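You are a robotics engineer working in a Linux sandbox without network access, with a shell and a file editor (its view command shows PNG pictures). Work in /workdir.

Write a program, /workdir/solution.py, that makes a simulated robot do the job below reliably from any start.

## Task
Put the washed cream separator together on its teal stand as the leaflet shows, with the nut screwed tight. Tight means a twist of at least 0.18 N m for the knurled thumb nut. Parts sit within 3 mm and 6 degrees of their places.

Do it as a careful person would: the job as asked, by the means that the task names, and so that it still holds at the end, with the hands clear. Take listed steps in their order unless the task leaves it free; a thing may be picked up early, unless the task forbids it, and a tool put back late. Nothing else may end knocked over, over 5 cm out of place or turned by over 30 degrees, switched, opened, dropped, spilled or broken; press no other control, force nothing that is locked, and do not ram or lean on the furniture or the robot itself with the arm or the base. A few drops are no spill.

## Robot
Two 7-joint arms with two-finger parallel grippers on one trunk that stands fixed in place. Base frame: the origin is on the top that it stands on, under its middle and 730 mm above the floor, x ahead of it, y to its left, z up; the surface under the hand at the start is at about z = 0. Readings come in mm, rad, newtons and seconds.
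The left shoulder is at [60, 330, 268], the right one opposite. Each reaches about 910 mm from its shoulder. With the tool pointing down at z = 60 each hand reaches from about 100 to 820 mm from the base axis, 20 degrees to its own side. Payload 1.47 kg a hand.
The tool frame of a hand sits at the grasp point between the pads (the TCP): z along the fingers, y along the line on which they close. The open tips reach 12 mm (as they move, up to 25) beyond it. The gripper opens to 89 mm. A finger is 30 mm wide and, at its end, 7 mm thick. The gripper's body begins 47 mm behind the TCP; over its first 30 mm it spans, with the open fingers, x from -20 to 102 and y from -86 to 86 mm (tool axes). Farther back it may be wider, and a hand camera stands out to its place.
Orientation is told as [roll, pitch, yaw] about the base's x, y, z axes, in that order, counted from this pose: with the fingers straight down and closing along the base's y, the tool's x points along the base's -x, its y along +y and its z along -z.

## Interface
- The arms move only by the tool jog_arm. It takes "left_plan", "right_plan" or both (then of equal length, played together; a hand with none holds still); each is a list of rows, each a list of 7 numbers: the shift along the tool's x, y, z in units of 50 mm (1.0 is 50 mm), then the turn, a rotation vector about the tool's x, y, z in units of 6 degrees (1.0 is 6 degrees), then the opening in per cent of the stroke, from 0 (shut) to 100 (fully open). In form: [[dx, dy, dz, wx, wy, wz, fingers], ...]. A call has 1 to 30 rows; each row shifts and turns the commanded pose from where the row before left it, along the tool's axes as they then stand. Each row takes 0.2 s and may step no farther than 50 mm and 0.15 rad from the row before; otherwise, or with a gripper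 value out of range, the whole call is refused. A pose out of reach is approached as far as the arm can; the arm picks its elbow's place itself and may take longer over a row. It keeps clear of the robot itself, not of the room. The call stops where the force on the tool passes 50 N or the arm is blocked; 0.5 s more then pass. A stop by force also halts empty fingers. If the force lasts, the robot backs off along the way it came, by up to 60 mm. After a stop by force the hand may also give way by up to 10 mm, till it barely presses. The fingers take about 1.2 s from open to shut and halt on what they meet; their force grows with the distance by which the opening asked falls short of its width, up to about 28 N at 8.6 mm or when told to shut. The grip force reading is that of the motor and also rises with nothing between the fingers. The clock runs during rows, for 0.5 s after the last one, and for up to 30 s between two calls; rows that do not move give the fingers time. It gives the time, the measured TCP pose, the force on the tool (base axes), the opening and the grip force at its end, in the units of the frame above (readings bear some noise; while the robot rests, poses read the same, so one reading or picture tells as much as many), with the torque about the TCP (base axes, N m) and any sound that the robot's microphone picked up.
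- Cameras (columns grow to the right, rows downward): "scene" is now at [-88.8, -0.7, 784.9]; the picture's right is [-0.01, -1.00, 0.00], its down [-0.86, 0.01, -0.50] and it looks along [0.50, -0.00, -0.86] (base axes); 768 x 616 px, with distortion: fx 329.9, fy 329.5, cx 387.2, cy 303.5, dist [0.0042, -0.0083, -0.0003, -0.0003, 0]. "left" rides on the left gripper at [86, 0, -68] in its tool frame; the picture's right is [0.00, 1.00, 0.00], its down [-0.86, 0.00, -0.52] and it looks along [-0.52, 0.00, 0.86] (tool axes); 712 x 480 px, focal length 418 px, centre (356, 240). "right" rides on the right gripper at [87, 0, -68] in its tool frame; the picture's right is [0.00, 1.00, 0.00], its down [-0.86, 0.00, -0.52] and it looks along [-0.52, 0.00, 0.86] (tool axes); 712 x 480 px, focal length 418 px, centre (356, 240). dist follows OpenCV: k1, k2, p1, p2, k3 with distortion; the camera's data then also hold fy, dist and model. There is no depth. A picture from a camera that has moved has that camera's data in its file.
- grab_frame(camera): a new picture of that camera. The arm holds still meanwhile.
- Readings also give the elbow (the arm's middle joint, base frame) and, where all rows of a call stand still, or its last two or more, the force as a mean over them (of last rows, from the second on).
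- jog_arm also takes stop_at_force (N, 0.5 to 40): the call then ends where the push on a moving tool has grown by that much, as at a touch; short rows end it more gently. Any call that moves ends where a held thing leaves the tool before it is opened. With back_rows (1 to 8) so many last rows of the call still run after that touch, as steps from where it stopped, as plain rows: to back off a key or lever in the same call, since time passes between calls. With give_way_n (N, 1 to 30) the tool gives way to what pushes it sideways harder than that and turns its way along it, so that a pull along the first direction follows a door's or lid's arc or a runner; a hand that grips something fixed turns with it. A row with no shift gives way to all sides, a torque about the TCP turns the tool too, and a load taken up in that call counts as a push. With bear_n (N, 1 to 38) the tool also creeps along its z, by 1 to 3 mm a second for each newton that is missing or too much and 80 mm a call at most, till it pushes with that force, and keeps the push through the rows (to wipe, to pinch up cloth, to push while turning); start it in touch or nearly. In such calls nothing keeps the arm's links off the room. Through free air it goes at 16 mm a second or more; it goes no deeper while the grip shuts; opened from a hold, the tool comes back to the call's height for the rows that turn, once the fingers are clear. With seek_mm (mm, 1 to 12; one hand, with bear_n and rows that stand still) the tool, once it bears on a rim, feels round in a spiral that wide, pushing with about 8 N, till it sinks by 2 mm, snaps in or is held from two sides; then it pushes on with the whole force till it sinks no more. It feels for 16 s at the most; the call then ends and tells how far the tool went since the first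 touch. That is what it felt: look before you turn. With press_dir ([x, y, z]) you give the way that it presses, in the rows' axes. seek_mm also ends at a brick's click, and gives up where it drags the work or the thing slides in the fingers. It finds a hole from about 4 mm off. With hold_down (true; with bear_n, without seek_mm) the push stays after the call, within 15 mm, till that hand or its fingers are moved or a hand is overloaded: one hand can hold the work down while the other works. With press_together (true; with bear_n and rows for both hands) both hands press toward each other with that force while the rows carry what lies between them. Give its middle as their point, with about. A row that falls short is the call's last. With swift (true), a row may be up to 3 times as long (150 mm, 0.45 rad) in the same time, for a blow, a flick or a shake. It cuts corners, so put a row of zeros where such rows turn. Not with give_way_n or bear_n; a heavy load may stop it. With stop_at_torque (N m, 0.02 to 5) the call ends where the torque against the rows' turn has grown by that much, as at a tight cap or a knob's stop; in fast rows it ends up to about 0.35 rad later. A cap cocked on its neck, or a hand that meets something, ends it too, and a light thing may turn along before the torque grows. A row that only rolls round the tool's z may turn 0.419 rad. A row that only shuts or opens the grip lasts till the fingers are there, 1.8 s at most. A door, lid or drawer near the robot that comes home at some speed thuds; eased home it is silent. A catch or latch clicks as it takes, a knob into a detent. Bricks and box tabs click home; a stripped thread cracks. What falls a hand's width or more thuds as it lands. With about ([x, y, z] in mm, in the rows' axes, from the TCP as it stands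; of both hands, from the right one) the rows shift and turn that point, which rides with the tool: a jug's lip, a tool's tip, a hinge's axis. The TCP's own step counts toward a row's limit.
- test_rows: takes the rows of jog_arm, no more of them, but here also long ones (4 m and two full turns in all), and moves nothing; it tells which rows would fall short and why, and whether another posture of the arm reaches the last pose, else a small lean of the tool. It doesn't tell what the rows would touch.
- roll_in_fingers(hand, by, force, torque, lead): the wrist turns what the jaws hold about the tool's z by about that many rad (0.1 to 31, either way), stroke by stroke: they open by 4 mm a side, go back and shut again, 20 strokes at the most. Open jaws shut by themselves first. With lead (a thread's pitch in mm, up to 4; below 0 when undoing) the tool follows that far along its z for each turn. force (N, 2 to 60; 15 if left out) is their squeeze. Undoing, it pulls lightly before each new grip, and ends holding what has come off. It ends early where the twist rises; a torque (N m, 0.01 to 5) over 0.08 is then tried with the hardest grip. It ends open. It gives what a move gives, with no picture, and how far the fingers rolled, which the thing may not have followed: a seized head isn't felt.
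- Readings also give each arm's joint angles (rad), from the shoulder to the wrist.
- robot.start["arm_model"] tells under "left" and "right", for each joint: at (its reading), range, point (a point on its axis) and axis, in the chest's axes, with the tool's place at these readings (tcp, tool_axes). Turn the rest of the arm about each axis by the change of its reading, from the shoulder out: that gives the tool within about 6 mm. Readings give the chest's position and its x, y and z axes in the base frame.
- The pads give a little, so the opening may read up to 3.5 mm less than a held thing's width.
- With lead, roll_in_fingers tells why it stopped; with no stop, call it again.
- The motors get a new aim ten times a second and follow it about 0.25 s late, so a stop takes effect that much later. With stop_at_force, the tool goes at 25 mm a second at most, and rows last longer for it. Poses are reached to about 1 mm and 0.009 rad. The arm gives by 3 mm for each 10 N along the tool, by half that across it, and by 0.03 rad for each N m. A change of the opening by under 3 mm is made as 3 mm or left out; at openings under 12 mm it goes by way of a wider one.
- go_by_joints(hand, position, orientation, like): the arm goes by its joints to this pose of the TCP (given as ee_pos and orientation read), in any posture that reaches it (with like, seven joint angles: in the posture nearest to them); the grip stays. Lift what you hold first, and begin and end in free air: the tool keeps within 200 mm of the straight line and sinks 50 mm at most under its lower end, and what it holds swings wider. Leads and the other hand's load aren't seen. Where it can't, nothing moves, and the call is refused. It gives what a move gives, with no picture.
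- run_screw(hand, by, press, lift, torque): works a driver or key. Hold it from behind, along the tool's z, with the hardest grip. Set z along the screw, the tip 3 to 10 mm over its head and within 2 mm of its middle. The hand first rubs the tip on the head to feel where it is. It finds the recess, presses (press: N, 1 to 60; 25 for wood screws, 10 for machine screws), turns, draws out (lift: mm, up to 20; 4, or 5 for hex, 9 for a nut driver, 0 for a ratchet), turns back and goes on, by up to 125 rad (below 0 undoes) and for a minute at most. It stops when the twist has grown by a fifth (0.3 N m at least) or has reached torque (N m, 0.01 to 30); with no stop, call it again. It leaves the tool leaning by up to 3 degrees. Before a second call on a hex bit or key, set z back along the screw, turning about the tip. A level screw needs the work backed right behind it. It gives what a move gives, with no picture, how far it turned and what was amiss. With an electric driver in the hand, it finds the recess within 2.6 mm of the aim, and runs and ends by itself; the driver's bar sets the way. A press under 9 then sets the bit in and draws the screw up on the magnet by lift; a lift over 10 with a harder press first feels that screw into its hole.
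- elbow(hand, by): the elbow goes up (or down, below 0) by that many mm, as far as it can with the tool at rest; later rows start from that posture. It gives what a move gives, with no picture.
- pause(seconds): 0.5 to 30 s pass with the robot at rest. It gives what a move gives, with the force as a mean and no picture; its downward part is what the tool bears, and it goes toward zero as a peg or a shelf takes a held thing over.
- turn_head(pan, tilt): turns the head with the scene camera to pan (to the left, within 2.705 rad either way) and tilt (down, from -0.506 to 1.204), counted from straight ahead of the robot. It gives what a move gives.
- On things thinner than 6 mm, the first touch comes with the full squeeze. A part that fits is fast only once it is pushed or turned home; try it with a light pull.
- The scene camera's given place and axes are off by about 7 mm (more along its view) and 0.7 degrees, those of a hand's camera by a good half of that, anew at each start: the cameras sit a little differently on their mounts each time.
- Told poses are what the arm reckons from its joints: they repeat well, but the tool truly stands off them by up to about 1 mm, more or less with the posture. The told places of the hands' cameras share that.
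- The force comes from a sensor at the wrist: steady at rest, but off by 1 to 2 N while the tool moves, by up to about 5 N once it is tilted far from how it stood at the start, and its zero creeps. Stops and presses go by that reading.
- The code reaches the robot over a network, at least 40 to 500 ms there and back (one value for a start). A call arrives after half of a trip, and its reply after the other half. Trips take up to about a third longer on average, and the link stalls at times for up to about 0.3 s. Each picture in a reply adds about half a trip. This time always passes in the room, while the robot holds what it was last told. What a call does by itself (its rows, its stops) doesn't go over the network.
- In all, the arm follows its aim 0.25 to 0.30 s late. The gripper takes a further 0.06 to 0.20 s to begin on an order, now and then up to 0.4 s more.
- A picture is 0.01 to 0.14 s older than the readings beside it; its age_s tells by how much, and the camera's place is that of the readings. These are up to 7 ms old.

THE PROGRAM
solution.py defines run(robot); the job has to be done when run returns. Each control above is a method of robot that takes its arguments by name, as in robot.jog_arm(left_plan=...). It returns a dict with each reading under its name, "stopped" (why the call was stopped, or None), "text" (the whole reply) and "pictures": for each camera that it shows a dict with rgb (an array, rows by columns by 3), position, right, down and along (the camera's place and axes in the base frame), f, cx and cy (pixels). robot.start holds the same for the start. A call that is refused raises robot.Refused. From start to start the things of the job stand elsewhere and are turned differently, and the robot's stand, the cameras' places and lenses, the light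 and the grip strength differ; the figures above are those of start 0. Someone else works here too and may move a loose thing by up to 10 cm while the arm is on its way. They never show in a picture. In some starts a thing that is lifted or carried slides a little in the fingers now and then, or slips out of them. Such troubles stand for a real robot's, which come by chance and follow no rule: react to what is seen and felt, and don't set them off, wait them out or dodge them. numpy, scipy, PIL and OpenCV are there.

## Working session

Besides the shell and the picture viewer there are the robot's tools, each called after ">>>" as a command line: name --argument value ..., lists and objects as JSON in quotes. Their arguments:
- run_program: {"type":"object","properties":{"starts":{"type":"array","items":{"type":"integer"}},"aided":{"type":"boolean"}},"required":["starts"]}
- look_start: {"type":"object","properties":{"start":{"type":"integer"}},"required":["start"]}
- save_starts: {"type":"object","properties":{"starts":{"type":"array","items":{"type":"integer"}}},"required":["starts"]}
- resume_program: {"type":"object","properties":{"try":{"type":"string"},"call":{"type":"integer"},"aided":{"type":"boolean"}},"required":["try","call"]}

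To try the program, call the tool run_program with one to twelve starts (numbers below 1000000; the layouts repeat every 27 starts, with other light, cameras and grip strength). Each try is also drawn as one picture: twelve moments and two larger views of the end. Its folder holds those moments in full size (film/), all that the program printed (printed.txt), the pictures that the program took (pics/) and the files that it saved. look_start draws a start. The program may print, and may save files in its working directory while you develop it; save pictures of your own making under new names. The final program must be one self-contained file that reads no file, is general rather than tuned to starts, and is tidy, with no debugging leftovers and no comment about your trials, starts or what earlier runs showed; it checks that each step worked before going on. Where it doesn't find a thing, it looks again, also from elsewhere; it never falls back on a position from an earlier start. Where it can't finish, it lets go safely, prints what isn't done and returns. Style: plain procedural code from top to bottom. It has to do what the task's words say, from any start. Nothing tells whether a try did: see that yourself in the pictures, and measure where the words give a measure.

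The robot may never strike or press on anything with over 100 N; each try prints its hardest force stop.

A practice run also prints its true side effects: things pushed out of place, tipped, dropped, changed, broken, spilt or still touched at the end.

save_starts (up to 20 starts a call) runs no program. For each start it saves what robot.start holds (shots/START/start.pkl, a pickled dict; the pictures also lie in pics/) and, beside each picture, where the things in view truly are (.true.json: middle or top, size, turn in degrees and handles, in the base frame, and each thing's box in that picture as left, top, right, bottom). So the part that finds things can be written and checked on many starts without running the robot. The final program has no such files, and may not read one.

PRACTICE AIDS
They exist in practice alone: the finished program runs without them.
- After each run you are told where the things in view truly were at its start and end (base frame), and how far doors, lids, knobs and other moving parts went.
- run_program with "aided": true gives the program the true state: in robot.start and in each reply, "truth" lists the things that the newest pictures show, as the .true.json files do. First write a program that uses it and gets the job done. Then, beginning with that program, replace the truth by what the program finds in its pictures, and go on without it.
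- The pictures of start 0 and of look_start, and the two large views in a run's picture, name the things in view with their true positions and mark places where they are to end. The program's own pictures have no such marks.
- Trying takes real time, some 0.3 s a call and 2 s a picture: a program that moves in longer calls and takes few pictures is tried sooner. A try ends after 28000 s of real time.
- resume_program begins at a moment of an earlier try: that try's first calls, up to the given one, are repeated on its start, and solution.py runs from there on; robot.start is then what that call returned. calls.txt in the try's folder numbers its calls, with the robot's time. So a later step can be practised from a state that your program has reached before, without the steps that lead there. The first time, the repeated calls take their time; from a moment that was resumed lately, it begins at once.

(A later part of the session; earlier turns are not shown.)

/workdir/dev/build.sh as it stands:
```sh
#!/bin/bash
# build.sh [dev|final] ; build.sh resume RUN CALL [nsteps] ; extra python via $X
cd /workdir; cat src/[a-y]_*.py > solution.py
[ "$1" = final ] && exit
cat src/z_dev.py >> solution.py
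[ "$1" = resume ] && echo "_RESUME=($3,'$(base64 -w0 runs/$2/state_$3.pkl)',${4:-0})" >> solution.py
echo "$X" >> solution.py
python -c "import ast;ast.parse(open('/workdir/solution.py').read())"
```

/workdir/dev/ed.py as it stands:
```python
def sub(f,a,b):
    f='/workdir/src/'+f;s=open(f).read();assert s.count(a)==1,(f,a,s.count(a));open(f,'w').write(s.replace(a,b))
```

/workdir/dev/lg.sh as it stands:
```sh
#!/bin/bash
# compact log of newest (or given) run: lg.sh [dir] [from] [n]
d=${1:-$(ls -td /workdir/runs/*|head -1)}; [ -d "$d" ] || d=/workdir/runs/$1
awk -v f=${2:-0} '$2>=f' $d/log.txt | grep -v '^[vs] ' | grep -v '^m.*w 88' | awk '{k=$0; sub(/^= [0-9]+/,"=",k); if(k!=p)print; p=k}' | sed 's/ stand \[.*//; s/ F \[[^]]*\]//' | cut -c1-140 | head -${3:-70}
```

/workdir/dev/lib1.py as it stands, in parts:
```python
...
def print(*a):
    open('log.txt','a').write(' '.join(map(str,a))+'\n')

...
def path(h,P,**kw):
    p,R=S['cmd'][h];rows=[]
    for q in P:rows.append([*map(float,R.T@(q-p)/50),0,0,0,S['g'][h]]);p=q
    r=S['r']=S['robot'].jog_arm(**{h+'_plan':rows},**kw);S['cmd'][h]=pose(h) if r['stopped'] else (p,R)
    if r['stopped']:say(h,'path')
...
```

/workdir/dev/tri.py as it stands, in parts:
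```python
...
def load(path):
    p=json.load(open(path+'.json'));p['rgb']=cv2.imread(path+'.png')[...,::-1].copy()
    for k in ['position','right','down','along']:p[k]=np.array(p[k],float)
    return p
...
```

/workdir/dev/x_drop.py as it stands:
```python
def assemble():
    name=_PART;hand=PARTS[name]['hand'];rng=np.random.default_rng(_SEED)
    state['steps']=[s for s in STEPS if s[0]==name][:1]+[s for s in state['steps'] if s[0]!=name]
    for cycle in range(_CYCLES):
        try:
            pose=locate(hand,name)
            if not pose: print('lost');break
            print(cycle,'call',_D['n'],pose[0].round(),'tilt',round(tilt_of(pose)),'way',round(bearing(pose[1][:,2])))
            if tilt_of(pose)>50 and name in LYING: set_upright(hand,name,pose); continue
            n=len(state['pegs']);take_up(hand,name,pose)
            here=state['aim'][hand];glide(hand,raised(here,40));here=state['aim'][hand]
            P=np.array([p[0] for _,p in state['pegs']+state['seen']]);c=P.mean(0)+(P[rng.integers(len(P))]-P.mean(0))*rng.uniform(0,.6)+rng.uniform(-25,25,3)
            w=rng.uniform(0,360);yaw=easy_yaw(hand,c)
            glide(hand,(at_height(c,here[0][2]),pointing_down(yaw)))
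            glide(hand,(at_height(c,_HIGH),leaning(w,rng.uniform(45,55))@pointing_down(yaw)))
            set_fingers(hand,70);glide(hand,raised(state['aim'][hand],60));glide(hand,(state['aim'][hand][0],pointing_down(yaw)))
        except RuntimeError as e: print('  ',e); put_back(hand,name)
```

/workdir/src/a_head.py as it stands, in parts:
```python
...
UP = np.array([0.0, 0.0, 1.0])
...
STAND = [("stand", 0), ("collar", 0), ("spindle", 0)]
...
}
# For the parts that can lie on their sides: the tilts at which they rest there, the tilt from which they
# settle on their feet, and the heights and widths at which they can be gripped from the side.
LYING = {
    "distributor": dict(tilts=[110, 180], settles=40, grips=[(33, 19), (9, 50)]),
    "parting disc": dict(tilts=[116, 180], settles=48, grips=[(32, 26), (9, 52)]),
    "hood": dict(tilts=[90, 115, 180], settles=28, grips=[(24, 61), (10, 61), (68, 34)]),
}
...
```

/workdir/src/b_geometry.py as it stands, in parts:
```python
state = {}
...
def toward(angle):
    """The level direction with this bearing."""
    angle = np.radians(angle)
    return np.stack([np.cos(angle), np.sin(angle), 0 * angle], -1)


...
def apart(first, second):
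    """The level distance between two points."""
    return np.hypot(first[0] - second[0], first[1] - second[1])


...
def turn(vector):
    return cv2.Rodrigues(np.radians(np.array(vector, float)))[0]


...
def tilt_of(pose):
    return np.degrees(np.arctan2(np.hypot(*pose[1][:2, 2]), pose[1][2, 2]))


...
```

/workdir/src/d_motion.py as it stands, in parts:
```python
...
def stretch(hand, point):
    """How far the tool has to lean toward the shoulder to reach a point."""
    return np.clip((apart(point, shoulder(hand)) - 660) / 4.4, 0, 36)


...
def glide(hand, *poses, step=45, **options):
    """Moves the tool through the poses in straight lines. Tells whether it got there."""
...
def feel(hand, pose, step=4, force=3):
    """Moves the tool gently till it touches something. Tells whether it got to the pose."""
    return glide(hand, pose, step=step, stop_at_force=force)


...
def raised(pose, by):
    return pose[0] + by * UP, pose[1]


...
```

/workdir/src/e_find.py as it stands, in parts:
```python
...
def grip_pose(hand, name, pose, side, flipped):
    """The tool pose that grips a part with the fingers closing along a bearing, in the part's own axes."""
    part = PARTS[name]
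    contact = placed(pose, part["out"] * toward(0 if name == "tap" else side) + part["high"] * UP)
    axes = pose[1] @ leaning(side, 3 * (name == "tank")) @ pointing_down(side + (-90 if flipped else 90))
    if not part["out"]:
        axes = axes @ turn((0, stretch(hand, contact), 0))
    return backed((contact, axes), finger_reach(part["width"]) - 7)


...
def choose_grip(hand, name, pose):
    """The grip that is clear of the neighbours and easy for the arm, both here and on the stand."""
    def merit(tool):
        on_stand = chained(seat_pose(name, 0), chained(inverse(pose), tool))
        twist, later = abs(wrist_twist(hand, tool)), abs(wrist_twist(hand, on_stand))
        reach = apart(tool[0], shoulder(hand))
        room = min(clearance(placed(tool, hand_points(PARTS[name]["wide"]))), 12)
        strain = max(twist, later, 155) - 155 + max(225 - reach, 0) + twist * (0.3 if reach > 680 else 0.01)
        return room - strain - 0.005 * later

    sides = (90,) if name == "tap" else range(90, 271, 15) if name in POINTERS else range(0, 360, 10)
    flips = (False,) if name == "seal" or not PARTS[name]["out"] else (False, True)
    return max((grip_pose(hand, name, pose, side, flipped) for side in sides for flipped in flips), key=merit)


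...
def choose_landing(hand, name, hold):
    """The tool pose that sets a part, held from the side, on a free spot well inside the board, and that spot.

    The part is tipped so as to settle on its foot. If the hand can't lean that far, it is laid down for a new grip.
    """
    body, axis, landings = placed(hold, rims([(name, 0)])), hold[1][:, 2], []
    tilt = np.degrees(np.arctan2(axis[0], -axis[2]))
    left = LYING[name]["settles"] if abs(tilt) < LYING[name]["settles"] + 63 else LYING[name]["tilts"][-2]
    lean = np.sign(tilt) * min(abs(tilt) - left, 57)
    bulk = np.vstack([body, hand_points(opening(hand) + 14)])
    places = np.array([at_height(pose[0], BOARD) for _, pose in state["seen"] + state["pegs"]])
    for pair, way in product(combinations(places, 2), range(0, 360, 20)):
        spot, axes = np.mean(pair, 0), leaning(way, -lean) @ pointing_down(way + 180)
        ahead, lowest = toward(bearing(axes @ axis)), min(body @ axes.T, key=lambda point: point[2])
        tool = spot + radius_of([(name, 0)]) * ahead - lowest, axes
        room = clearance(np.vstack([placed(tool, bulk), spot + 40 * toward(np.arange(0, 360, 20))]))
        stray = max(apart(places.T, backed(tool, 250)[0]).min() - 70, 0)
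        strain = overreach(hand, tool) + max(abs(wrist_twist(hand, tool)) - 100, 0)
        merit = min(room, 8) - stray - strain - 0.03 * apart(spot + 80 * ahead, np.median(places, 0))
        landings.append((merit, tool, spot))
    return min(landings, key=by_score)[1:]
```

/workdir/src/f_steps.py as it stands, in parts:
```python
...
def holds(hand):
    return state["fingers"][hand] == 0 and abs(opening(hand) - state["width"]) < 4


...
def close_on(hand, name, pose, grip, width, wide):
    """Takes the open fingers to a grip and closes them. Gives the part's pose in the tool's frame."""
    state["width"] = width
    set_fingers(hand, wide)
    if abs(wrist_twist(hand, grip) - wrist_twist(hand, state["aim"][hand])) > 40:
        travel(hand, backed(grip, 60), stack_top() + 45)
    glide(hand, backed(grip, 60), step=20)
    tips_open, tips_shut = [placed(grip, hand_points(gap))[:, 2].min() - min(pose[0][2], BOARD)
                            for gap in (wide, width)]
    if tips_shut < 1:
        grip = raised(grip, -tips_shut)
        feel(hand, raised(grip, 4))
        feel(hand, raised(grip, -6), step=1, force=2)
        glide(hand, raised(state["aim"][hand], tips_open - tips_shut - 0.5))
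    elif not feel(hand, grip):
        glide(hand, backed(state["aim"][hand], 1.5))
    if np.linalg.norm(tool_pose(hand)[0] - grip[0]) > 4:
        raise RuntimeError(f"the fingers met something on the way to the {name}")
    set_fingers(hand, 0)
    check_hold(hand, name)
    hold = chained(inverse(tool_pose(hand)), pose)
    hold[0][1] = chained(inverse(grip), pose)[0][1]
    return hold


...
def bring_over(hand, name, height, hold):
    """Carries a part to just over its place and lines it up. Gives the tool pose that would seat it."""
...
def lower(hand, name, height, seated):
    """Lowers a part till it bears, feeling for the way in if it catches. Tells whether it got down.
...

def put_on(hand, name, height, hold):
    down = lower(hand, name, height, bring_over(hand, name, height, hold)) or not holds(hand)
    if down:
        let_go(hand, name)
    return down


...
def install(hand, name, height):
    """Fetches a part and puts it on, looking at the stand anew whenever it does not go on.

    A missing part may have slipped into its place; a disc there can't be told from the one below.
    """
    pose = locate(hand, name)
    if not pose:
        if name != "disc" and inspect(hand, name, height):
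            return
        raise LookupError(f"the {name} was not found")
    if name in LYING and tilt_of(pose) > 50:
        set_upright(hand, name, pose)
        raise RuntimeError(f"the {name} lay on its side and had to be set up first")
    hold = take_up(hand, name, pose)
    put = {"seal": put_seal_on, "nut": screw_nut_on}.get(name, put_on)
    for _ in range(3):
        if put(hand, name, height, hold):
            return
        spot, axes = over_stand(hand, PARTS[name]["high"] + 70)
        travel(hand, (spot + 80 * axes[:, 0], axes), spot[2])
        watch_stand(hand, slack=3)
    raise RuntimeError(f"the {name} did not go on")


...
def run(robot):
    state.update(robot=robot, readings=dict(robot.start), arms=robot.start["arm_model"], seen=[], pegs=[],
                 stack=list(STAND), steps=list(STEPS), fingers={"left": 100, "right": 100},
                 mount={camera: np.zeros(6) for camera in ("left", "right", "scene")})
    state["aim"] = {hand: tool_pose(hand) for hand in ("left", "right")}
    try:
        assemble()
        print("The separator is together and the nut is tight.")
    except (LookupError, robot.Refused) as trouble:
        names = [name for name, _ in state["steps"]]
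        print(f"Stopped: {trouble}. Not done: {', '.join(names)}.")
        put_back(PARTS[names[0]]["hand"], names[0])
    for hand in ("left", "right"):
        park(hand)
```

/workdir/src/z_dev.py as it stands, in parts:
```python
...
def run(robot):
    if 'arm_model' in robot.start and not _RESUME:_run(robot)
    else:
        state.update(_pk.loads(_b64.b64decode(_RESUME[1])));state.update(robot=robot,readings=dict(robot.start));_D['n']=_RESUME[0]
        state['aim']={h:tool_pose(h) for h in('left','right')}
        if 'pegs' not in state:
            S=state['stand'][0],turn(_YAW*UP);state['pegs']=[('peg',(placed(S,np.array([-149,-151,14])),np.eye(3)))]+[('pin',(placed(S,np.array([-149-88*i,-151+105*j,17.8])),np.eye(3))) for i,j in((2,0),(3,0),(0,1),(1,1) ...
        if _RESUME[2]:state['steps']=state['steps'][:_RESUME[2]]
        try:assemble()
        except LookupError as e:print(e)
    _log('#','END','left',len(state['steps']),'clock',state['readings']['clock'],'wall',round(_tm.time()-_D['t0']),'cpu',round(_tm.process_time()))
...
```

```bash
cd /workdir && dev/lg.sh 056_start97 490 12; dev/lg.sh 056_start97 591 12; dev/lg.sh 054_start97 346 9; grep -h 'choose_landing\|REFUSED\|reach' runs/056_start97/log.txt | cut -c1-120
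```

```text
= 490 disc [615, -230, 27] z[12, 41] t0 y-18
* 490 close_look <615.0 -231.3 12.0 t0.0 y0.0>
m 491 jog_ <614.7 -230.1 127.8 t0.1 y160.1> w 44.40 0.20
m 492 jog_ <615.5 -231.0 113.1 t0.1 y160.1> w 44.40 0.00
m 493 jog_ <614.7 -231.1 51.5 t0.2 y160.1> w 44.40 0.00
m 494 jog_ <614.6 -231.1 52.6 t0.2 y160.1> w 25.20 27.90
= 495 disc [615, -231, 27] z[12, 41] t0 y-19
* 495 take_hold <0.5 0.0 40.6 t0.2 y160.1>
! 496 jog_ <615.2 -231.1 77.4 t0.1 y160.1> w 0.00 13.80 stopped in row 5 (right hand): the held thing left the tool
= 497 disc [616, -230, 27] z[12, 41] t0 y-20
m 498 jog_ <615.0 -231.1 77.1 t0.2 y160.1> w 34.80 0.00
m 499 jog_ <615.7 -231.0 103.0 t0.1 y160.1> w 34.80 0.10
= 591 disc [670, -251, 40] z[8, 73] t47 y-38
f 591 fitted_freely 0.71 <661.1 -248.1 31.3 t47.0 y7.3>
m 592 jog_ <694.9 -247.9 165.1 t0.2 y-172.6> w 44.00 0.00
m 593 jog_ <694.0 -247.8 223.5 t0.2 y-172.6> w 44.00 0.00
! 594 REFUSED go_by_joints it found no way there; nothing moved [730.59 -272.82 224.00]
! 595 jog_ <716.5 -263.0 224.2 t11.7 y-88.5> w 44.00 0.10 right hand out of reach, approached as far as the arm can: row 12 (row 12: the arm
! 596 jog_ <716.3 -262.6 224.1 t11.8 y-88.2> w 44.00 0.00 right hand out of reach, approached as far as the arm can: row 1 (row 1: the arm i
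! 597 jog_ <714.7 -263.6 221.5 t12.5 y-87.7> w 44.00 0.10 right hand out of reach, approached as far as the arm can: row 1 (row 1: the arm i
! 598 jog_ <711.4 -263.4 213.3 t14.2 y-85.4> w 44.00 0.00 right hand out of reach, approached as far as the arm can: row 3 (row 3: the arm i
m 599 jog_ <711.1 -263.1 213.9 t14.3 y-85.4> w 44.00 0.10
m 600 jog_ <711.1 -263.1 213.9 t14.3 y-85.4> w 53.20 0.10
! 601 jog_ <710.4 -264.0 216.2 t14.3 y-85.4> w 53.20 0.10 right hand out of reach, approached as far as the arm can: row 1 (row 1: the arm i
= 346 disc [636, -239, 41] z[5, 76] t48 y106
f 346 fitted_freely 0.61 <646.6 -240.6 31.5 t48.3 y3.0>
m 347 jog_ <661.0 -235.2 165.5 t0.2 y-170.9> w 44.00 0.00
m 348 jog_ <660.0 -235.0 223.2 t0.2 y-170.9> w 44.00 0.00
m 349 go_b <571.4 -236.1 223.8 t48.2 y140.8> w 44.00 0.00
m 350 jog_ <571.5 -236.0 98.3 t48.2 y140.8> w 44.00 0.10
m 351 jog_ <571.3 -236.1 98.7 t48.2 y140.8> w 44.00 0.00
m 352 jog_ <616.0 -239.2 58.5 t48.2 y140.8> w 44.00 0.00
m 353 jog_ <616.0 -239.0 58.6 t48.2 y140.8> w 25.60 28.40
x 279 choose_landing [<644.6 -296.0 64.0 t57.0 y-80.0> [646.59, -310.56, 12.0]]
! 328 jog_ <647.4 -223.8 102.6 t36.8 y-176.2> w 25.60 27.50 F [-1.3, -0.1, -1.9] right hand out of reach, approached as 
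! 330 jog_ <645.6 -224.4 122.5 t36.7 y-176.1> w 69.60 0.00 F [-1.0, 0.2, -1.9] right hand out of reach, approached as fa
x 351 choose_landing [<736.6 -173.7 44.0 t48.6 y120.0> [730.46, -168.48, 12.0]]
! 428 jog_ <720.8 -278.8 117.5 t16.6 y-174.5> w 26.40 27.50 F [-1.0, 0.4, -0.5] right hand out of reach, approached as f
! 430 jog_ <718.8 -279.9 138.0 t16.6 y-174.5> w 70.00 0.00 F [-0.4, -0.1, 0.0] right hand out of reach, approached as fa
x 454 choose_landing [<645.3 -294.4 66.7 t48.1 y-80.0> [646.59, -310.56, 12.0]]
! 520 jog_ <767.8 -250.9 153.7 t0.3 y-173.6> w 70.00 0.10 F [0.0, -0.6, -0.5] right hand out of reach, approached as far
x 544 choose_landing [<643.8 -306.3 52.7 t38.7 y-80.0> [646.59, -310.56, 12.0]]
! 594 REFUSED go_by_joints it found no way there; nothing moved [730.59 -272.82 224.00]
! 595 jog_ <716.5 -263.0 224.2 t11.7 y-88.5> w 44.00 0.10 F [-0.3, -0.3, -0.1] right hand out of reach, approached as fa
! 596 jog_ <716.3 -262.6 224.1 t11.8 y-88.2> w 44.00 0.00 F [-0.4, -0.2, 0.0] right hand out of reach, approached as far
! 597 jog_ <714.7 -263.6 221.5 t12.5 y-87.7> w 44.00 0.10 F [-0.3, -0.3, 0.2] right hand out of reach, approached as far
! 598 jog_ <711.4 -263.4 213.3 t14.2 y-85.4> w 44.00 0.00 F [-0.3, -0.2, 0.2] right hand out of reach, approached as far
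! 601 jog_ <710.4 -264.0 216.2 t14.3 y-85.4> w 53.20 0.10 F [-0.4, -0.2, 0.0] right hand out of reach, approached as far
! 602 jog_ <709.5 -264.4 220.4 t14.2 y-85.4> w 53.20 0.10 F [-0.3, -0.1, 0.1] right hand out of reach, approached as far
! 619 REFUSED go_by_joints it found no way there; nothing moved [730.61 -272.89 224.00]
! 620 jog_ <715.7 -263.6 223.4 t11.9 y-88.2> w 44.40 0.10 F [-0.4, -0.2, 0.1] right hand out of reach, approached as far
! 621 jog_ <715.0 -263.4 223.6 t12.1 y-87.7> w 44.40 0.00 F [-0.2, -0.1, 0.1] right hand out of reach, approached as far
! 622 jog_ <714.5 -263.5 221.1 t12.6 y-87.1> w 44.40 0.00 F [-0.4, -0.2, 0.3] right hand out of reach, approached as far
! 623 jog_ <710.1 -263.3 208.6 t14.9 y-83.8> w 44.40 0.10 F [-0.3, -0.2, 0.2] right hand out of reach, approached as far
! 626 jog_ <708.3 -263.6 216.0 t14.9 y-83.7> w 53.20 0.20 F [-0.4, -0.2, 0.1] right hand out of reach, approached as far
! 627 jog_ <707.1 -263.7 220.6 t14.9 y-83.8> w 53.20 0.10 F [-0.4, 0.0, 0.3] right hand out of reach, approached as far 
! 644 REFUSED go_by_joints it found no way there; nothing moved [730.61 -273.58 224.00]
! 645 jog_ <716.5 -263.9 223.8 t11.8 y-88.3> w 44.00 0.10 F [-0.3, -0.2, 0.1] right hand out of reach, approached as far
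! 646 jog_ <716.4 -263.8 223.7 t11.8 y-88.4> w 44.00 0.10 F [-0.3, -0.4, 0.2] right hand out of reach, approached as far
! 647 jog_ <715.6 -263.8 221.7 t12.2 y-87.3> w 44.00 0.00 F [-0.3, -0.3, 0.1] right hand out of reach, approached as far
! 648 jog_ <710.9 -263.4 209.1 t15.1 y-84.0> w 44.00 0.10 F [-0.5, -0.2, 0.4] right hand out of reach, approached as far
! 651 jog_ <710.9 -263.6 212.8 t14.9 y-84.0> w 52.80 0.10 F [-0.4, -0.3, 0.1] right hand out of reach, approached as far
! 652 jog_ <709.1 -263.6 223.0 t14.5 y-83.9> w 52.80 0.00 F [-0.5, -0.3, 0.2] right hand out of reach, approached as far
! 669 REFUSED go_by_joints it found no way there; nothing moved [730.17 -273.56 224.00]
! 670 jog_ <716.0 -264.1 223.4 t11.7 y-88.1> w 44.40 0.10 F [-0.2, -0.3, -0.3] right hand out of reach, approached as fa
! 671 jog_ <715.6 -263.6 224.4 t12.1 y-87.6> w 44.40 0.00 F [-0.4, 0.1, 0.7] right hand out of reach, approached as far 
! 672 jog_ <714.7 -263.6 221.5 t12.7 y-87.3> w 44.40 0.00 F [-0.3, -0.2, 0.2] right hand out of reach, approached as far
! 673 jog_ <710.8 -263.8 213.0 t14.5 y-85.1> w 44.40 0.00 F [-0.4, 0.0, 0.1] right hand out of reach, approached as far 
! 676 jog_ <708.9 -264.4 219.7 t14.5 y-85.1> w 53.20 0.00 F [-0.3, 0.0, 0.1] right hand out of reach, approached as far 
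! 677 jog_ <706.9 -264.3 226.0 t14.5 y-85.1> w 53.20 0.10 F [-0.4, -0.2, 0.1] right hand out of reach, approached as far
! 694 REFUSED go_by_joints it found no way there; nothing moved [730.68 -273.27 224.00]
! 695 jog_ <717.2 -263.7 223.5 t11.5 y-88.4> w 44.40 0.00 F [-0.3, -0.2, -0.3] right hand out of reach, approached as fa
! 696 jog_ <716.5 -263.6 223.7 t11.8 y-87.9> w 44.40 0.10 F [-0.4, -0.2, 0.0] right hand out of reach, approached as far
! 697 jog_ <715.0 -263.3 221.3 t12.5 y-87.5> w 44.40 0.00 F [-0.3, 0.1, -0.3] right hand out of reach, approached as far
! 698 jog_ <711.7 -263.5 212.6 t14.1 y-85.1> w 44.40 0.00 F [-0.3, -0.2, 0.2] right hand out of reach, approached as far
! 701 jog_ <711.5 -263.2 215.0 t14.0 y-85.1> w 53.20 0.10 F [-0.4, -0.1, 0.1] right hand out of reach, approached as far
```

```bash
cd /workdir && cat > dev/t.py <<'E'
import sys;sys.path.insert(0,'dev')
from ed import sub
sub('e_find.py','''        axes = axes @ turn((0, stretch(hand, contact), 0))
''','''        slant = np.clip(np.degrees(np.arctan2(-axes[2, 0], -axes[2, 2])), -25, 25)
        axes = axes @ turn((0, stretch(hand, contact) + slant, 0))
''')
sub('e_find.py','''        return room - strain - 0.005 * later
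''','''        return room - strain - 0.005 * later - 20 * abs(tool[1][2, 1])
''')
sub('e_find.py','LYING[name]["tilts"][-2]','LYING[name]["tilts"][0]')
sub('a_head.py','tilts=[116, 180]','tilts=[116, 47, 180]')
sub('a_head.py','tilts=[90, 115, 180]','tilts=[115, 90, 180]')
sub('a_head.py','''# For the parts that can lie on their sides: the tilts at which they rest there, the tilt from which they
# settle on their feet, and the heights and widths at which they can be gripped from the side.''','''# For the parts that can lie on their sides: the tilts at which they come to rest, the steadiest first; the tilt
# from which they settle on their feet; and the heights and widths at which they can be gripped from the side.''')
sub('f_steps.py','tilt_of(pose) > 50','tilt_of(pose) > 60')
E
python dev/t.py; sed -i 's/tilt_of(pose)>50/tilt_of(pose)>60/' dev/x_drop.py
python - <<'E'
import pickle,numpy as np
s=pickle.load(open('/workdir/runs/049_start97/state_61.pkl','rb'));print(s['steps'][0]);s['pegs']=[('peg',(np.array([669,-106,26.]),np.eye(3)))];pickle.dump(s,open('/workdir/runs/049_start97/state_61.pkl','wb'))
E
X="_YAW=133.7;_PART='distributor';_SEED=4;_CYCLES=12;_HIGH=115
$(cat dev/x_fall.py dev/x_drop.py)" dev/build.sh resume 049_start97 61
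```

```text
('distributor', 91)
```

>>> resume_program --try "049_start97" --call 61 --aided true

```text
start 97: the program ran to its end; ended at 517 s after 280 calls; force stops 0; side effects: none; picture: runs/057_start97/film.png
truly, at the start (base frame, mm): separator stand middle [457.0, -101.0, 96.0], turned 134.0 degrees; rubber bowl seal middle [669.0, -106.0, 28.0], turned 134.0 degrees; milk distributor middle [730.0, -170.0, 35.0], turned 134.0 degrees; cone disc middle [791.0, -233.0, 36.0], turned 134.0 degrees; cone disc middle [851.0, -297.0, 36.0], turned 134.0 degrees; cone disc middle [593.0, -179.0, 36.0], turned 134.0 degrees; cone disc middle [654.0, -242.0, 36.0], turned 134.0 degrees; cone disc middle [715.0, -306.0, 36.0], turned 134.0 degrees; cone disc middle [517.0, -251.0, 36.0], turned 134.0 degrees; cone disc middle [578.0, -315.0, 36.0], turned 134.0 degrees; cone disc middle [639.0, -378.0, 36.0], turned 134.0 degrees; brass parting disc middle [699.0, -442.0, 44.0], turned 134.0 degrees; bowl hood middle [775.0, -370.0, 45.0], turned 134.0 degrees; skim milk pan middle [290.0, -5.0, 41.0], turned -46.0 degrees; cream pan middle [408.0, 89.0, 30.0], turned -26.0 degrees; float chamber middle [297.0, 285.0, 32.0], turned 134.0 degrees
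truly, at the end (base frame, mm): separator stand middle [457.0, -101.0, 96.0], turned 134.0 degrees; rubber bowl seal middle [457.0, -101.0, 102.0], turned -162.0 degrees; milk distributor middle [743.0, -277.0, 35.0], turned -25.0 degrees; cone disc middle [791.0, -232.0, 36.0], turned 135.0 degrees; cone disc middle [851.0, -297.0, 36.0], turned 134.0 degrees; cone disc middle [592.0, -178.0, 36.0], turned 134.0 degrees; cone disc middle [657.0, -238.0, 37.0], turned 136.0 degrees; cone disc middle [710.0, -292.0, 38.0], turned 88.0 degrees; cone disc middle [517.0, -251.0, 36.0], turned 134.0 degrees; cone disc middle [578.0, -315.0, 36.0], turned 134.0 degrees; cone disc middle [639.0, -378.0, 36.0], turned 134.0 degrees; brass parting disc middle [699.0, -442.0, 44.0], turned 134.0 degrees; bowl hood middle [776.0, -375.0, 45.0], turned 139.0 degrees; skim milk pan middle [290.0, -5.0, 41.0], turned -46.0 degrees; cream pan middle [408.0, 89.0, 30.0], turned -26.0 degrees; float chamber middle [297.0, 285.0, 32.0], turned 134.0 degrees
0 call 67 [ 730. -170.   12.] tilt 0 way 0
1 call 95 [ 713. -346.   25.] tilt 31 way -78
2 call 115 [ 689. -218.   12.] tilt 0 way 0
3 call 143 [ 606. -202.   29.] tilt 44 way -69
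4 call 174 [ 696. -287.   28.] tilt 43 way 135
5 call 205 [ 814. -327.   35.] tilt 109 way -173
   the fingers met something on the way to the distributor
6 call 228 [ 813. -326.   35.] tilt 109 way -179
7 call 251 [594. -83.  12.] tilt 0 way 0
8 call 279 [ 731. -176.   37.] tilt 110 way -132
   the distributor is not in the fingers
9 call 302 [ 737. -168.   12.] tilt 0 way 0
10 call 322 [ 740. -279.   12.] tilt 0 way 0
   the fingers met something on the way to the distributor
11 call 335 [ 741. -279.   12.] tilt 0 way 0
   the fingers met something on the way to the distributor
```

```bash
cd /workdir && dev/lg.sh 057_start97 279 14; dev/lg.sh 057_start97 322 6; echo; grep '^=' runs/049_start107/log.txt | awk '$2>330' | cut -c1-110 | awk '{k=$0; sub(/^= [0-9]+/,"=",k); if(k!=p)print; p=k}'; grep 'inspect' runs/049_start107/log.txt | tail -8
```

```text
= 279 distributor [717, -192, 29] z[-11, 68] t110 y-51
f 279 fitted_freely 0.78 <731.3 -176.5 36.6 t69.5 y120.5>
x 279 choose_side_grip [<703.3 -207.6 44.1 t30.0 y48.0> 19]
m 280 jog_ <736.0 -188.0 154.7 t2.8 y-168.1> w 26.80 0.10
m 281 jog_ <735.6 -188.0 223.4 t2.7 y-168.1> w 26.80 0.00
m 282 go_b <683.1 -229.4 224.0 t29.9 y48.0> w 26.80 0.00
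m 283 jog_ <683.2 -230.3 96.7 t30.0 y48.1> w 26.80 0.00
m 284 jog_ <682.8 -230.0 96.1 t29.9 y48.1> w 26.80 0.10
m 285 jog_ <704.0 -206.8 43.2 t29.9 y48.1> w 26.80 0.10
m 286 jog_ <704.1 -207.8 43.4 t29.9 y48.1> w 18.80 28.10
= 287 distributor [717, -192, 29] z[-11, 68] t110 y-51
x 287 choose_landing [<738.5 -181.4 69.4 t40.6 y120.0> [730.8, -170.4, 12.0]]
m 288 jog_ <703.5 -207.8 88.6 t29.9 y48.1> w 18.80 27.80
= 289 distributor [717, -192, 74] z[34, 113] t110 y-51
= 322 distributor [741, -278, 35] z[12, 58] t0 y-26
* 322 close_look <740.3 -278.9 12.0 t0.0 y0.0>
m 323 jog_ <732.3 -278.3 137.1 t5.4 y-180.0> w 40.80 0.10
m 324 jog_ <733.5 -279.4 123.3 t5.1 y180.0> w 40.80 0.00
t 325 jog_ <739.9 -278.9 65.8 t5.2 y-179.9> w 40.40 0.10 stopped in row 16 (right hand): TOUCH
m 326 jog_ <738.8 -278.6 68.2 t5.2 y-179.8> w 40.80 0.00

= 331 pan [267, 34, 41] z[12, 70] t0 y-46 stand [434, -61, 96] z[12, 179] t0 y134
= 349 pan [464, -67, 220] z[190, 251] t1 y-13 stand [434, -61, 96] z[12, 179] t0 y134
= 358 pan [464, -67, 125] z[96, 154] t0 y-11 stand [434, -61, 96] z[12, 179] t0 y134
= 361 pan [385, 129, 30] z[12, 48] t0 y-26 stand [434, -61, 96] z[12, 179] t0 y134
= 370 pan [423, -33, 210] z[192, 229] t0 y113 stand [434, -61, 96] z[12, 179] t0 y134
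= 379 pan [423, -33, 166] z[148, 184] t0 y113 stand [434, -61, 96] z[12, 179] t0 y134
= 382 chamber [273, 324, 32] z[12, 52] t0 y134 stand [434, -61, 96] z[12, 179] t0 y134
= 391 chamber [435, -60, 216] z[196, 236] t0 y132 stand [434, -61, 96] z[12, 179] t0 y134
= 400 chamber [435, -61, 198] z[178, 218] t0 y133 stand [434, -61, 96] z[12, 179] t0 y134
= 407 stand [434, -61, 96] z[12, 179] t0 y134
* 312 inspect <-0.2 -0.5 0.0 t0.0 y0.0> 0.71
* 358 inspect <-0.5 0.2 0.0 t0.0 y0.5> 0.72
* 379 inspect <-0.4 -0.5 0.0 t0.0 y0.0> 0.73
* 404 inspect <0.1 0.7 0.0 t0.0 y0.0> 0.77
* 425 inspect <0.4 -0.5 0.0 t0.0 y0.0> 0.71
* 446 inspect <1.4 0.1 0.0 t0.0 y0.0> 0.61
* 468 inspect <-1.9 0.1 0.1 t6.6 y0.9> 0.75
* 478 inspect <-0.3 -0.2 0.0 t0.2 y1.1> 0.73
```

```bash
cd /workdir && dev/lg.sh 057_start97 290 8; awk '$2>=425' runs/049_start107/log.txt | grep -v '^v' | cut -c1-150 | grep -v 'go_b'; python - <<'E'
import pickle
for p in pickle.load(open('/workdir/runs/049_start107/pics.pkl','rb')):
    if p['n']>=400:print(p['n'],[(t['name'][:9],[round(c,1) for c in t['centre']]) for t in p['truth'] if any(k in t['name'] for k in('chamber','milk tank','pan'))])
E
```

```text
! 290 jog_ <703.1 -207.7 247.1 t29.9 y48.1> w 0.00 22.80 stopped in row 4 (right hand): the held thing left the tool
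m 291 go_b <738.6 -181.3 248.7 t40.5 y120.2> w 0.00 22.70
m 292 jog_ <737.8 -181.4 118.8 t40.6 y120.0> w 0.00 22.90
= 293 distributor [737, -167, 35] z[12, 58] t0 y-12
m 294 jog_ <738.0 -181.5 119.3 t40.5 y120.0> w 28.00 0.10
m 295 jog_ <738.5 -181.6 144.7 t40.5 y120.0> w 28.00 0.00
! 295 put_back
m 296 jog_ <738.1 -182.0 233.8 t40.5 y120.1> w 28.00 0.10
= 425 stand [434, -61, 96] z[12, 179] t0 y134
s 425 update_stand True <434.8 -60.8 12.0 t0.0 y133.6> 0.47
* 425 inspect <0.4 -0.5 0.0 t0.0 y0.0> 0.71
x 425 sits_right True
d 425 fit_part
# 425 tank 200 clock 887.30 wall 2083 cpu 89
m 427 jog_ <188.9 183.2 200.2 t3.0 y169.9> w 88.30 0.10 F [-0.5, -0.2, 0.2]
= 428 stand [434, -61, 96] z[12, 179] t0 y134
* 428 close_look <154.1 189.3 12.0 t0.0 y0.0>
m 429 jog_ <188.8 183.2 200.0 t2.9 y169.9> w 21.60 0.00 F [-0.4, -0.2, 0.2]
m 430 jog_ <140.8 115.1 160.0 t3.0 y169.9> w 21.60 0.10 F [-0.3, -0.4, 0.0]
m 431 jog_ <141.9 118.3 98.8 t2.9 y169.9> w 21.60 0.00 F [-0.5, -0.5, 0.3]
m 432 jog_ <142.0 118.5 98.9 t3.0 y169.9> w 6.70 27.80 F [-0.4, 0.2, 0.5]
* 432 take_hold <-0.7 -67.2 90.5 t3.0 y169.9>
m 433 jog_ <141.7 118.6 131.5 t3.0 y169.9> w 6.70 27.60 F [-0.4, 0.0, -1.2]
m 434 jog_ <142.3 119.4 328.6 t3.2 y170.0> w 6.70 27.70 F [-0.2, -0.2, -1.2]
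m 436 jog_ <422.9 -131.3 318.0 t2.8 y169.6> w 6.70 28.20 F [-0.5, -0.5, -0.5]
= 437 stand [434, -61, 96] z[12, 179] t0 y134
* 437 measure_hold <-0.7 -66.4 91.3 t2.9 y169.9> 0.52
s 437 update_stand False <434.8 -60.8 12.0 t0.0 y133.6> 0.28
m 438 jog_ <423.1 -130.5 313.8 t2.9 y169.6> w 6.70 27.90 F [-0.3, -0.4, -0.9]
* 438 bring_over <422.6 -130.7 299.8 t2.9 y169.9>
m 439 jog_ <422.5 -130.6 302.9 t2.9 y169.6> w 6.70 28.00 F [-0.5, -0.5, -1.0]
t 440 jog_ <423.3 -130.4 299.1 t3.1 y169.6> w 6.70 28.50 F [-0.6, -0.4, 0.5] stopped in row 7 (left hand): TOUCH
m 441 jog_ <422.2 -130.5 298.8 t3.1 y169.6> w 16.10 0.10 F [-0.5, -0.5, 0.4]
m 442 jog_ <422.3 -130.2 323.7 t3.0 y169.6> w 16.10 0.00 F [-0.6, -0.4, -0.2]
m 443 jog_ <422.4 -130.1 337.6 t3.1 y169.6> w 16.10 0.20 F [-0.6, 0.0, -0.2]
m 445 jog_ <480.1 -64.7 338.7 t0.3 y175.5> w 88.30 0.00 F [-0.3, -0.2, 0.0]
= 446 stand [434, -61, 96] z[12, 179] t0 y134
s 446 update_stand True <434.8 -60.8 12.0 t0.0 y133.6> 0.20
* 446 inspect <1.4 0.1 0.0 t0.0 y0.0> 0.61
x 446 sits_right True
d 446 fit_part
# 446 tap 209 clock 918.40 wall 2138 cpu 90
m 448 jog_ <397.4 283.5 220.4 t3.8 y-135.9> w 88.30 0.10 F [-0.4, -0.1, 0.2]
= 449 stand [434, -61, 96] z[12, 179] t0 y134
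* 449 close_look <371.0 259.0 11.9 t4.1 y-135.9>
m 450 jog_ <397.2 283.4 220.3 t3.9 y-135.9> w 26.40 0.10 F [-0.2, -0.2, 0.0]
m 451 jog_ <353.4 242.5 177.3 t3.9 y-135.9> w 26.40 0.00 F [-0.4, -0.3, 0.3]
m 452 jog_ <356.7 245.6 117.9 t3.8 y-135.9> w 26.40 0.00 F [-0.2, -0.4, 0.3]
m 453 jog_ <356.7 245.5 118.1 t3.9 y-135.9> w 10.10 27.60 F [0.1, -0.3, 0.5]
* 453 take_hold <12.4 0.0 107.3 t0.2 y0.0>
m 454 jog_ <355.5 243.5 149.7 t3.9 y-135.9> w 10.10 27.90 F [-0.4, -0.3, -0.2]
m 455 jog_ <354.8 244.5 425.1 t4.0 y-135.8> w 10.10 28.00 F [-0.2, -0.2, -0.5]
m 457 jog_ <426.5 -52.4 365.6 t0.3 y133.7> w 10.10 28.00 F [-0.5, -0.1, -0.2]
= 458 stand [434, -61, 96] z[12, 179] t0 y134
* 458 measure_hold <12.8 0.7 107.2 t0.4 y0.0> 0.74
s 458 update_stand True <434.8 -60.8 12.0 t0.0 y133.6> 0.25
m 459 jog_ <428.9 -51.5 360.6 t0.3 y133.7> w 10.10 27.40 F [-0.5, -0.3, 0.1]
* 459 bring_over <428.2 -51.6 328.3 t0.4 y133.6>
t 460 jog_ <428.6 -52.1 343.9 t0.3 y133.7> w 10.10 28.00 F [-0.4, -0.2, 0.0] stopped in row 8 (left hand): TOUCH
! 461 jog_ <426.8 -53.5 327.8 t0.1 y132.6> w 10.10 28.10 F [0.4, -0.8, 4.7] bear_n seek_mm the left tool went since the first touch: [-1.8, -1.7, -0.1
m 462 jog_ <426.3 -53.0 328.3 t0.8 y134.4> w 10.10 27.80 F [-0.2, -0.3, -0.2]
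t 463 jog_ <426.4 -53.2 327.9 t0.8 y134.4> w 10.10 28.00 F [-0.3, -0.3, 0.5] stopped in row 4 (left hand): TOUCH
m 464 jog_ <426.4 -53.2 327.8 t0.8 y134.4> w 18.70 0.00 F [-0.3, -0.3, 0.1]
m 465 jog_ <426.0 -52.8 352.9 t0.8 y134.4> w 18.70 0.10 F [-0.3, -0.4, -0.2]
m 467 jog_ <474.3 -39.4 347.1 t0.2 y-151.5> w 88.80 0.10 F [-0.4, -0.3, 0.1]
= 468 stand [434, -61, 96] z[12, 179] t0 y134
* 468 inspect <-1.9 0.1 0.1 t6.6 y0.9> 0.75
x 468 sits_right False 0.88
m 469 jog_ <474.4 -39.4 354.3 t0.2 y-151.5> w 88.80 0.00 F [-0.2, -0.5, 0.1]
m 471 jog_ <390.1 -15.2 353.5 t0.2 y134.4> w 1.70 0.00 F [0.0, -0.4, 0.0]
m 472 jog_ <390.3 -15.1 323.4 t0.1 y134.4> w 1.70 0.00 F [-0.2, -0.3, 0.4]
m 473 jog_ <407.1 -32.1 323.7 t0.2 y134.4> w 1.70 0.10 F [-1.0, 0.0, 0.3]
m 474 jog_ <397.9 -22.4 323.3 t0.2 y134.4> w 1.70 0.00 F [-0.2, -0.4, 0.2]
m 475 jog_ <390.1 -14.4 353.1 t0.1 y134.4> w 1.70 0.00 F [-0.3, -0.3, 0.0]
x 475 stand_tap_up
m 477 jog_ <474.6 -39.4 347.1 t0.2 y-151.6> w 88.30 0.00 F [-0.7, -0.4, 0.4]
= 478 stand [434, -61, 96] z[12, 179] t0 y134
* 478 inspect <-0.3 -0.2 0.0 t0.2 y1.1> 0.73
x 478 sits_right True 1.08
d 478 fit_part
m 479 jog_ <474.5 -39.6 379.8 t0.1 y-151.6> w 88.30 0.10 F [-0.1, -0.4, 0.1]
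# 481 END left 0 clock 1002.30 wall 2540 cpu 91
400 [('skim milk', [464.0, -67.0, 125.0]), ('cream pan', [423.0, -33.0, 166.0]), ('float cha', [435.0, -61.0, 198.0])]
402 [('skim milk', [464.0, -67.0, 125.0]), ('cream pan', [423.0, -33.0, 166.0]), ('float cha', [435.0, -61.0, 198.0])]
404 [('skim milk', [464.0, -67.0, 125.0]), ('cream pan', [423.0, -33.0, 166.0]), ('float cha', [435.0, -61.0, 198.0])]
407 [('skim milk', [464.0, -67.0, 125.0]), ('cream pan', [423.0, -33.0, 166.0]), ('float cha', [435.0, -61.0, 198.0])]
416 [('skim milk', [464.0, -67.0, 125.0]), ('cream pan', [423.0, -33.0, 166.0]), ('float cha', [435.0, -61.0, 198.0])]
425 [('skim milk', [464.0, -67.0, 125.0]), ('cream pan', [423.0, -33.0, 166.0]), ('float cha', [435.0, -61.0, 198.0])]
428 [('skim milk', [464.0, -67.0, 125.0]), ('cream pan', [423.0, -33.0, 166.0]), ('float cha', [435.0, -61.0, 198.0])]
437 [('skim milk', [464.0, -67.0, 125.0]), ('cream pan', [423.0, -33.0, 166.0]), ('float cha', [435.0, -61.0, 198.0])]
446 [('skim milk', [464.0, -67.0, 125.0]), ('cream pan', [423.0, -33.0, 166.0]), ('float cha', [435.0, -61.0, 198.0])]
449 [('skim milk', [464.0, -67.0, 125.0]), ('cream pan', [423.0, -33.0, 166.0]), ('float cha', [435.0, -61.0, 198.0])]
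458 [('skim milk', [464.0, -67.0, 125.0]), ('cream pan', [423.0, -33.0, 166.0]), ('float cha', [435.0, -61.0, 198.0])]
468 [('skim milk', [465.0, -67.0, 125.0]), ('cream pan', [424.0, -34.0, 166.0]), ('float cha', [437.0, -61.0, 198.0])]
478 [('skim milk', [465.0, -67.0, 125.0]), ('cream pan', [424.0, -34.0, 166.0]), ('float cha', [437.0, -61.0, 198.0])]
```

```bash
cd /workdir && for d in runs/04[69]_* ; do awk -v d=${d#runs/} '/^#/{s=$3" "$4} /seek_mm/{print d, s, $2, substr($0,index($0,"first touch"),90)} /reseat/{print d,s,"reseat"}' $d/log.txt; done; echo; for d in runs/04[69]_* ; do awk -v d=${d#runs/} '/^#/{s=$3} s=="tap"&&/measure_hold/{m=$4" "$5" "$7} s=="tap"&&/bring_over/{b=$4" "$5} s=="tank"&&/inspect/{k=$4" "$5} /update_stand/{u=$5" "$6} /^=.*stand/{t=substr($0,index($0,"stand"),17)} END{if(m)print d,"hold",m,"tool",b,"tank",k,"est",u,t}' $d/log.txt; done
```

```text
046_start2003 tap 209 reseat
046_start72 distributor 91 76 first touch: [-1.5, -0.7, -0.1] stopped in row 3 (right hand): it sank and bears again, or
046_start72 tap 209 reseat
046_start72 tap 209 reseat
046_start72 tap 209 reseat
046_start72 tap 209 reseat
046_start81 tap 209 reseat
046_start81 tap 209 reseat
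046_start82 tap 209 reseat
046_start82 tap 209 reseat
046_start82 tap 209 reseat
046_start82 tap 209 reseat
046_start82 tap 209 reseat
046_start82 tap 209 reseat
046_start83 tap 209 reseat
046_start83 tap 209 reseat
046_start83 tap 209 reseat
046_start84 disc 95.50 97 first touch: [-5.1, -1.6, -0.1] stopped in row 3 (right hand): it sank and bears again, or
046_start84 hood 91 280 first touch: [-0.8, -0.8, 0.1] stopped in row 3 (right hand): it sank and bears again, or 
046_start84 tap 209 reseat
046_start84 tap 209 reseat
046_start84 tap 209 reseat
046_start84 tap 209 reseat
046_start85 disc 98.50 116 first touch: [0.0, -0.8, -16.7] stopped in row 3 (right hand): it sank and bears again, or
046_start87 tap 209 reseat
046_start87 tap 209 reseat
046_start87 tap 209 reseat
046_start88 hood 91 278 first touch: [-0.7, -0.9, -12.0] stopped in row 3 (right hand): it sank and bears again, o
046_start88 tap 209 reseat
046_start89 distributor 91 80 first touch: [0.2, 0.7, -0.1] stopped in row 3 (right hand): it sank and bears again, or i
046_start89 tap 209 reseat
046_start89 tap 209 reseat
046_start89 tap 209 reseat
049_start101 hood 91 277 first touch: [-0.2, -0.1, -1.8] stopped in row 3 (right hand): it sank and bears again, or
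049_start107 distributor 91 76 first touch: [-0.1, -0.3, -38.1] stopped in row 3 (right hand): it sank and bears again, o
049_start107 tap 209 461 first touch: [-1.8, -1.7, -0.1]
049_start90 distributor 91 75 first touch: [-1.6, 0.2, -0.2] stopped in row 3 (right hand): it sank and bears again, or 
049_start91 distributor 91 75 first touch: [-0.5, 1.1, -0.2]
049_start91 cream pan reseat
049_start92 disc 101.50 136 first touch: [-0.6, -0.8, -17.9] stopped in row 3 (right hand): it sank and bears again, o
049_start93 distributor 91 79 first touch: [0.2, 0.1, -0.1] stopped in row 3 (right hand): it sank and bears again, or i
049_start94 disc 98.50 121 first touch: [-0.4, -0.4, -4.6] stopped in row 3 (right hand): it sank and bears again, or
049_start97 distributor 91 76 first touch: [-0.1, 0.0, -7.5] stopped in row 3 (right hand): it sank and bears again, or 
049_start98 hood 91 278 first touch: [1.4, -0.5, -11.4] stopped in row 3 (right hand): it sank and bears again, or

046_start2003 hold <13.2 -0.2 t0.9 tool <423.1 -53.0 tank <0.0 0.1 est <431.5 -61.0 stand [431, -61, 
046_start72 hold <9.3 1.0 t1.4 tool <451.4 -90.9 tank <0.3 -0.1 est <459.0 -99.9 stand [460, -99, 
046_start81 hold <12.1 0.6 t0.2 tool <411.5 -55.2 tank <0.4 0.6 est <419.3 -64.1 stand [419, -65, 
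046_start82 hold <12.5 -0.2 t0.3 tool <415.7 -62.7 tank <-0.2 -0.2 est <424.5 -70.4 stand [424, -71, 
046_start83 hold <13.7 1.0 t1.2 tool <432.2 -78.4 tank <-0.6 0.6 est <440.2 -87.2 stand [440, -87, 
046_start84 hold <13.4 -0.6 t1.2 tool <442.7 -72.8 tank <-0.7 0.4 est <451.5 -81.2 stand [452, -81, 
046_start87 hold <13.9 -0.7 t1.1 tool <447.6 -86.8 tank <0.3 -0.7 est <455.8 -94.5 stand [456, -94, 
046_start88 hold <13.0 0.2 t0.4 tool <415.5 -62.4 tank <-0.8 0.6 est <424.6 -71.3 stand [424, -71, 
046_start89 hold <13.3 -0.5 t0.5 tool <411.1 -52.7 tank <0.7 0.2 est <419.6 -61.2 stand [419, -61, 
049_start100 hold <13.5 0.4 t0.9 tool <420.6 -63.8 tank <0.3 0.7 est <428.3 -72.6 stand [429, -73, 
049_start101 hold <13.6 -0.2 t1.2 tool <424.1 -73.1 tank <0.1 -0.8 est <432.3 -80.3 stand [432, -80, 
049_start107 hold <12.8 0.7 t0.4 tool <428.2 -51.6 tank <1.4 0.1 est <434.8 -60.8 stand [434, -61, 
049_start91 hold <13.2 0.7 t0.5 tool <419.3 -43.0 tank <0.5 -0.1 est <427.3 -52.0 stand [428, -51, 
049_start92 hold <12.7 -0.2 t0.5 tool <446.7 -72.7 tank <0.4 0.3 est <455.5 -80.9 stand [456, -80, 
049_start93 hold <14.2 0.1 t1.6 tool <444.3 -83.0 tank <0.0 0.7 est <452.4 -91.2 stand [452, -91, 
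049_start94 hold <12.8 -0.0 t0.5 tool <417.7 -59.7 tank <0.3 0.5 est <425.6 -68.7 stand [425, -69, 
049_start95 hold <13.0 1.0 t0.8 tool <451.1 -85.5 tank <0.4 0.8 est <458.7 -94.4 stand [459, -95, 
049_start96 hold <13.1 0.2 t1.1 tool <459.4 -99.5 tank <0.5 -0.2 est <466.5 -107.1 stand [466, -107,
049_start98 hold <14.0 -0.8 t1.2 tool <455.9 -86.5 tank <0.3 -0.6 est <464.3 -93.8 stand [464, -94, 
```

```bash
cd /workdir && cat > dev/t.py <<'E'
import sys;sys.path.insert(0,'dev')
from ed import sub
sub('f_steps.py','''def put_on(hand, name, height, hold):
    down = lower(hand, name, height, bring_over(hand, name, height, hold)) or not holds(hand)
''','''def find_socket(hand, seated):
    """Dabs the tap about till it enters its socket, since sliding would drag the loose stack along."""
    for shift in (0 * UP, *1.8 * toward(np.arange(0, 360, 60)), *3.3 * toward(np.arange(15, 360, 30))):
        trial = seated[0] + shift, seated[1]
        glide(hand, raised(trial, 25), step=4)
        if feel(hand, raised(trial, 8), step=2):
            return trial
        glide(hand, raised(trial, 25), step=4)
    raise RuntimeError("the tap did not find its socket")


def put_on(hand, name, height, hold):
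    seated = bring_over(hand, name, height, hold)
    down = lower(hand, name, height, find_socket(hand, seated) if name == "tap" else seated) or not holds(hand)
''')
sub('f_steps.py','''> 4:
        raise RuntimeError(f"the fingers met''','''> 4:
        state["balked"].append(grip)
        raise RuntimeError(f"the fingers met''')
sub('f_steps.py','''seen=[], pegs=[],
                 stack=list(STAND),''','''seen=[], pegs=[],
                 balked=[], stack=list(STAND),''')
sub('e_find.py','''        return room - strain - 0.005 * later - 20 * abs(tool[1][2, 1])
''','''        tried = sum((tool[1][:, 1] @ axes[:, 1]) ** 4 for spot, axes in state["balked"] if apart(spot, tool[0]) < 10)
        return room - strain - 0.005 * later - 20 * abs(tool[1][2, 1]) - 12 * tried
''')
sub('e_find.py','''"""The grip that is clear of the neighbours and easy for the arm, both here and on the stand."""''','''"""The grip that is clear of the neighbours, not balked before, and easy for the arm here and on the stand."""''')
sub('z_dev.py',"        if 'pegs' not in state:","        state.setdefault('balked',[])\n        if 'pegs' not in state:")
E
python dev/t.py; python dev/names.py | grep -v shadows; dev/build.sh; rm -rf dev/src_bak5; cp -r src dev/src_bak5; df -h /workdir | tail -1
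```

```text
unused local assemble {'n'}
unused set()
long [1276, 1280, 1292, 1293, 1297, 1300, 1301, 1304, 1311, 1317, 1323, 1339, 1342, 1346, 1348, 1361, 1387, 1391]
/dev/vda        252G  3.6G   78G   5% /
```

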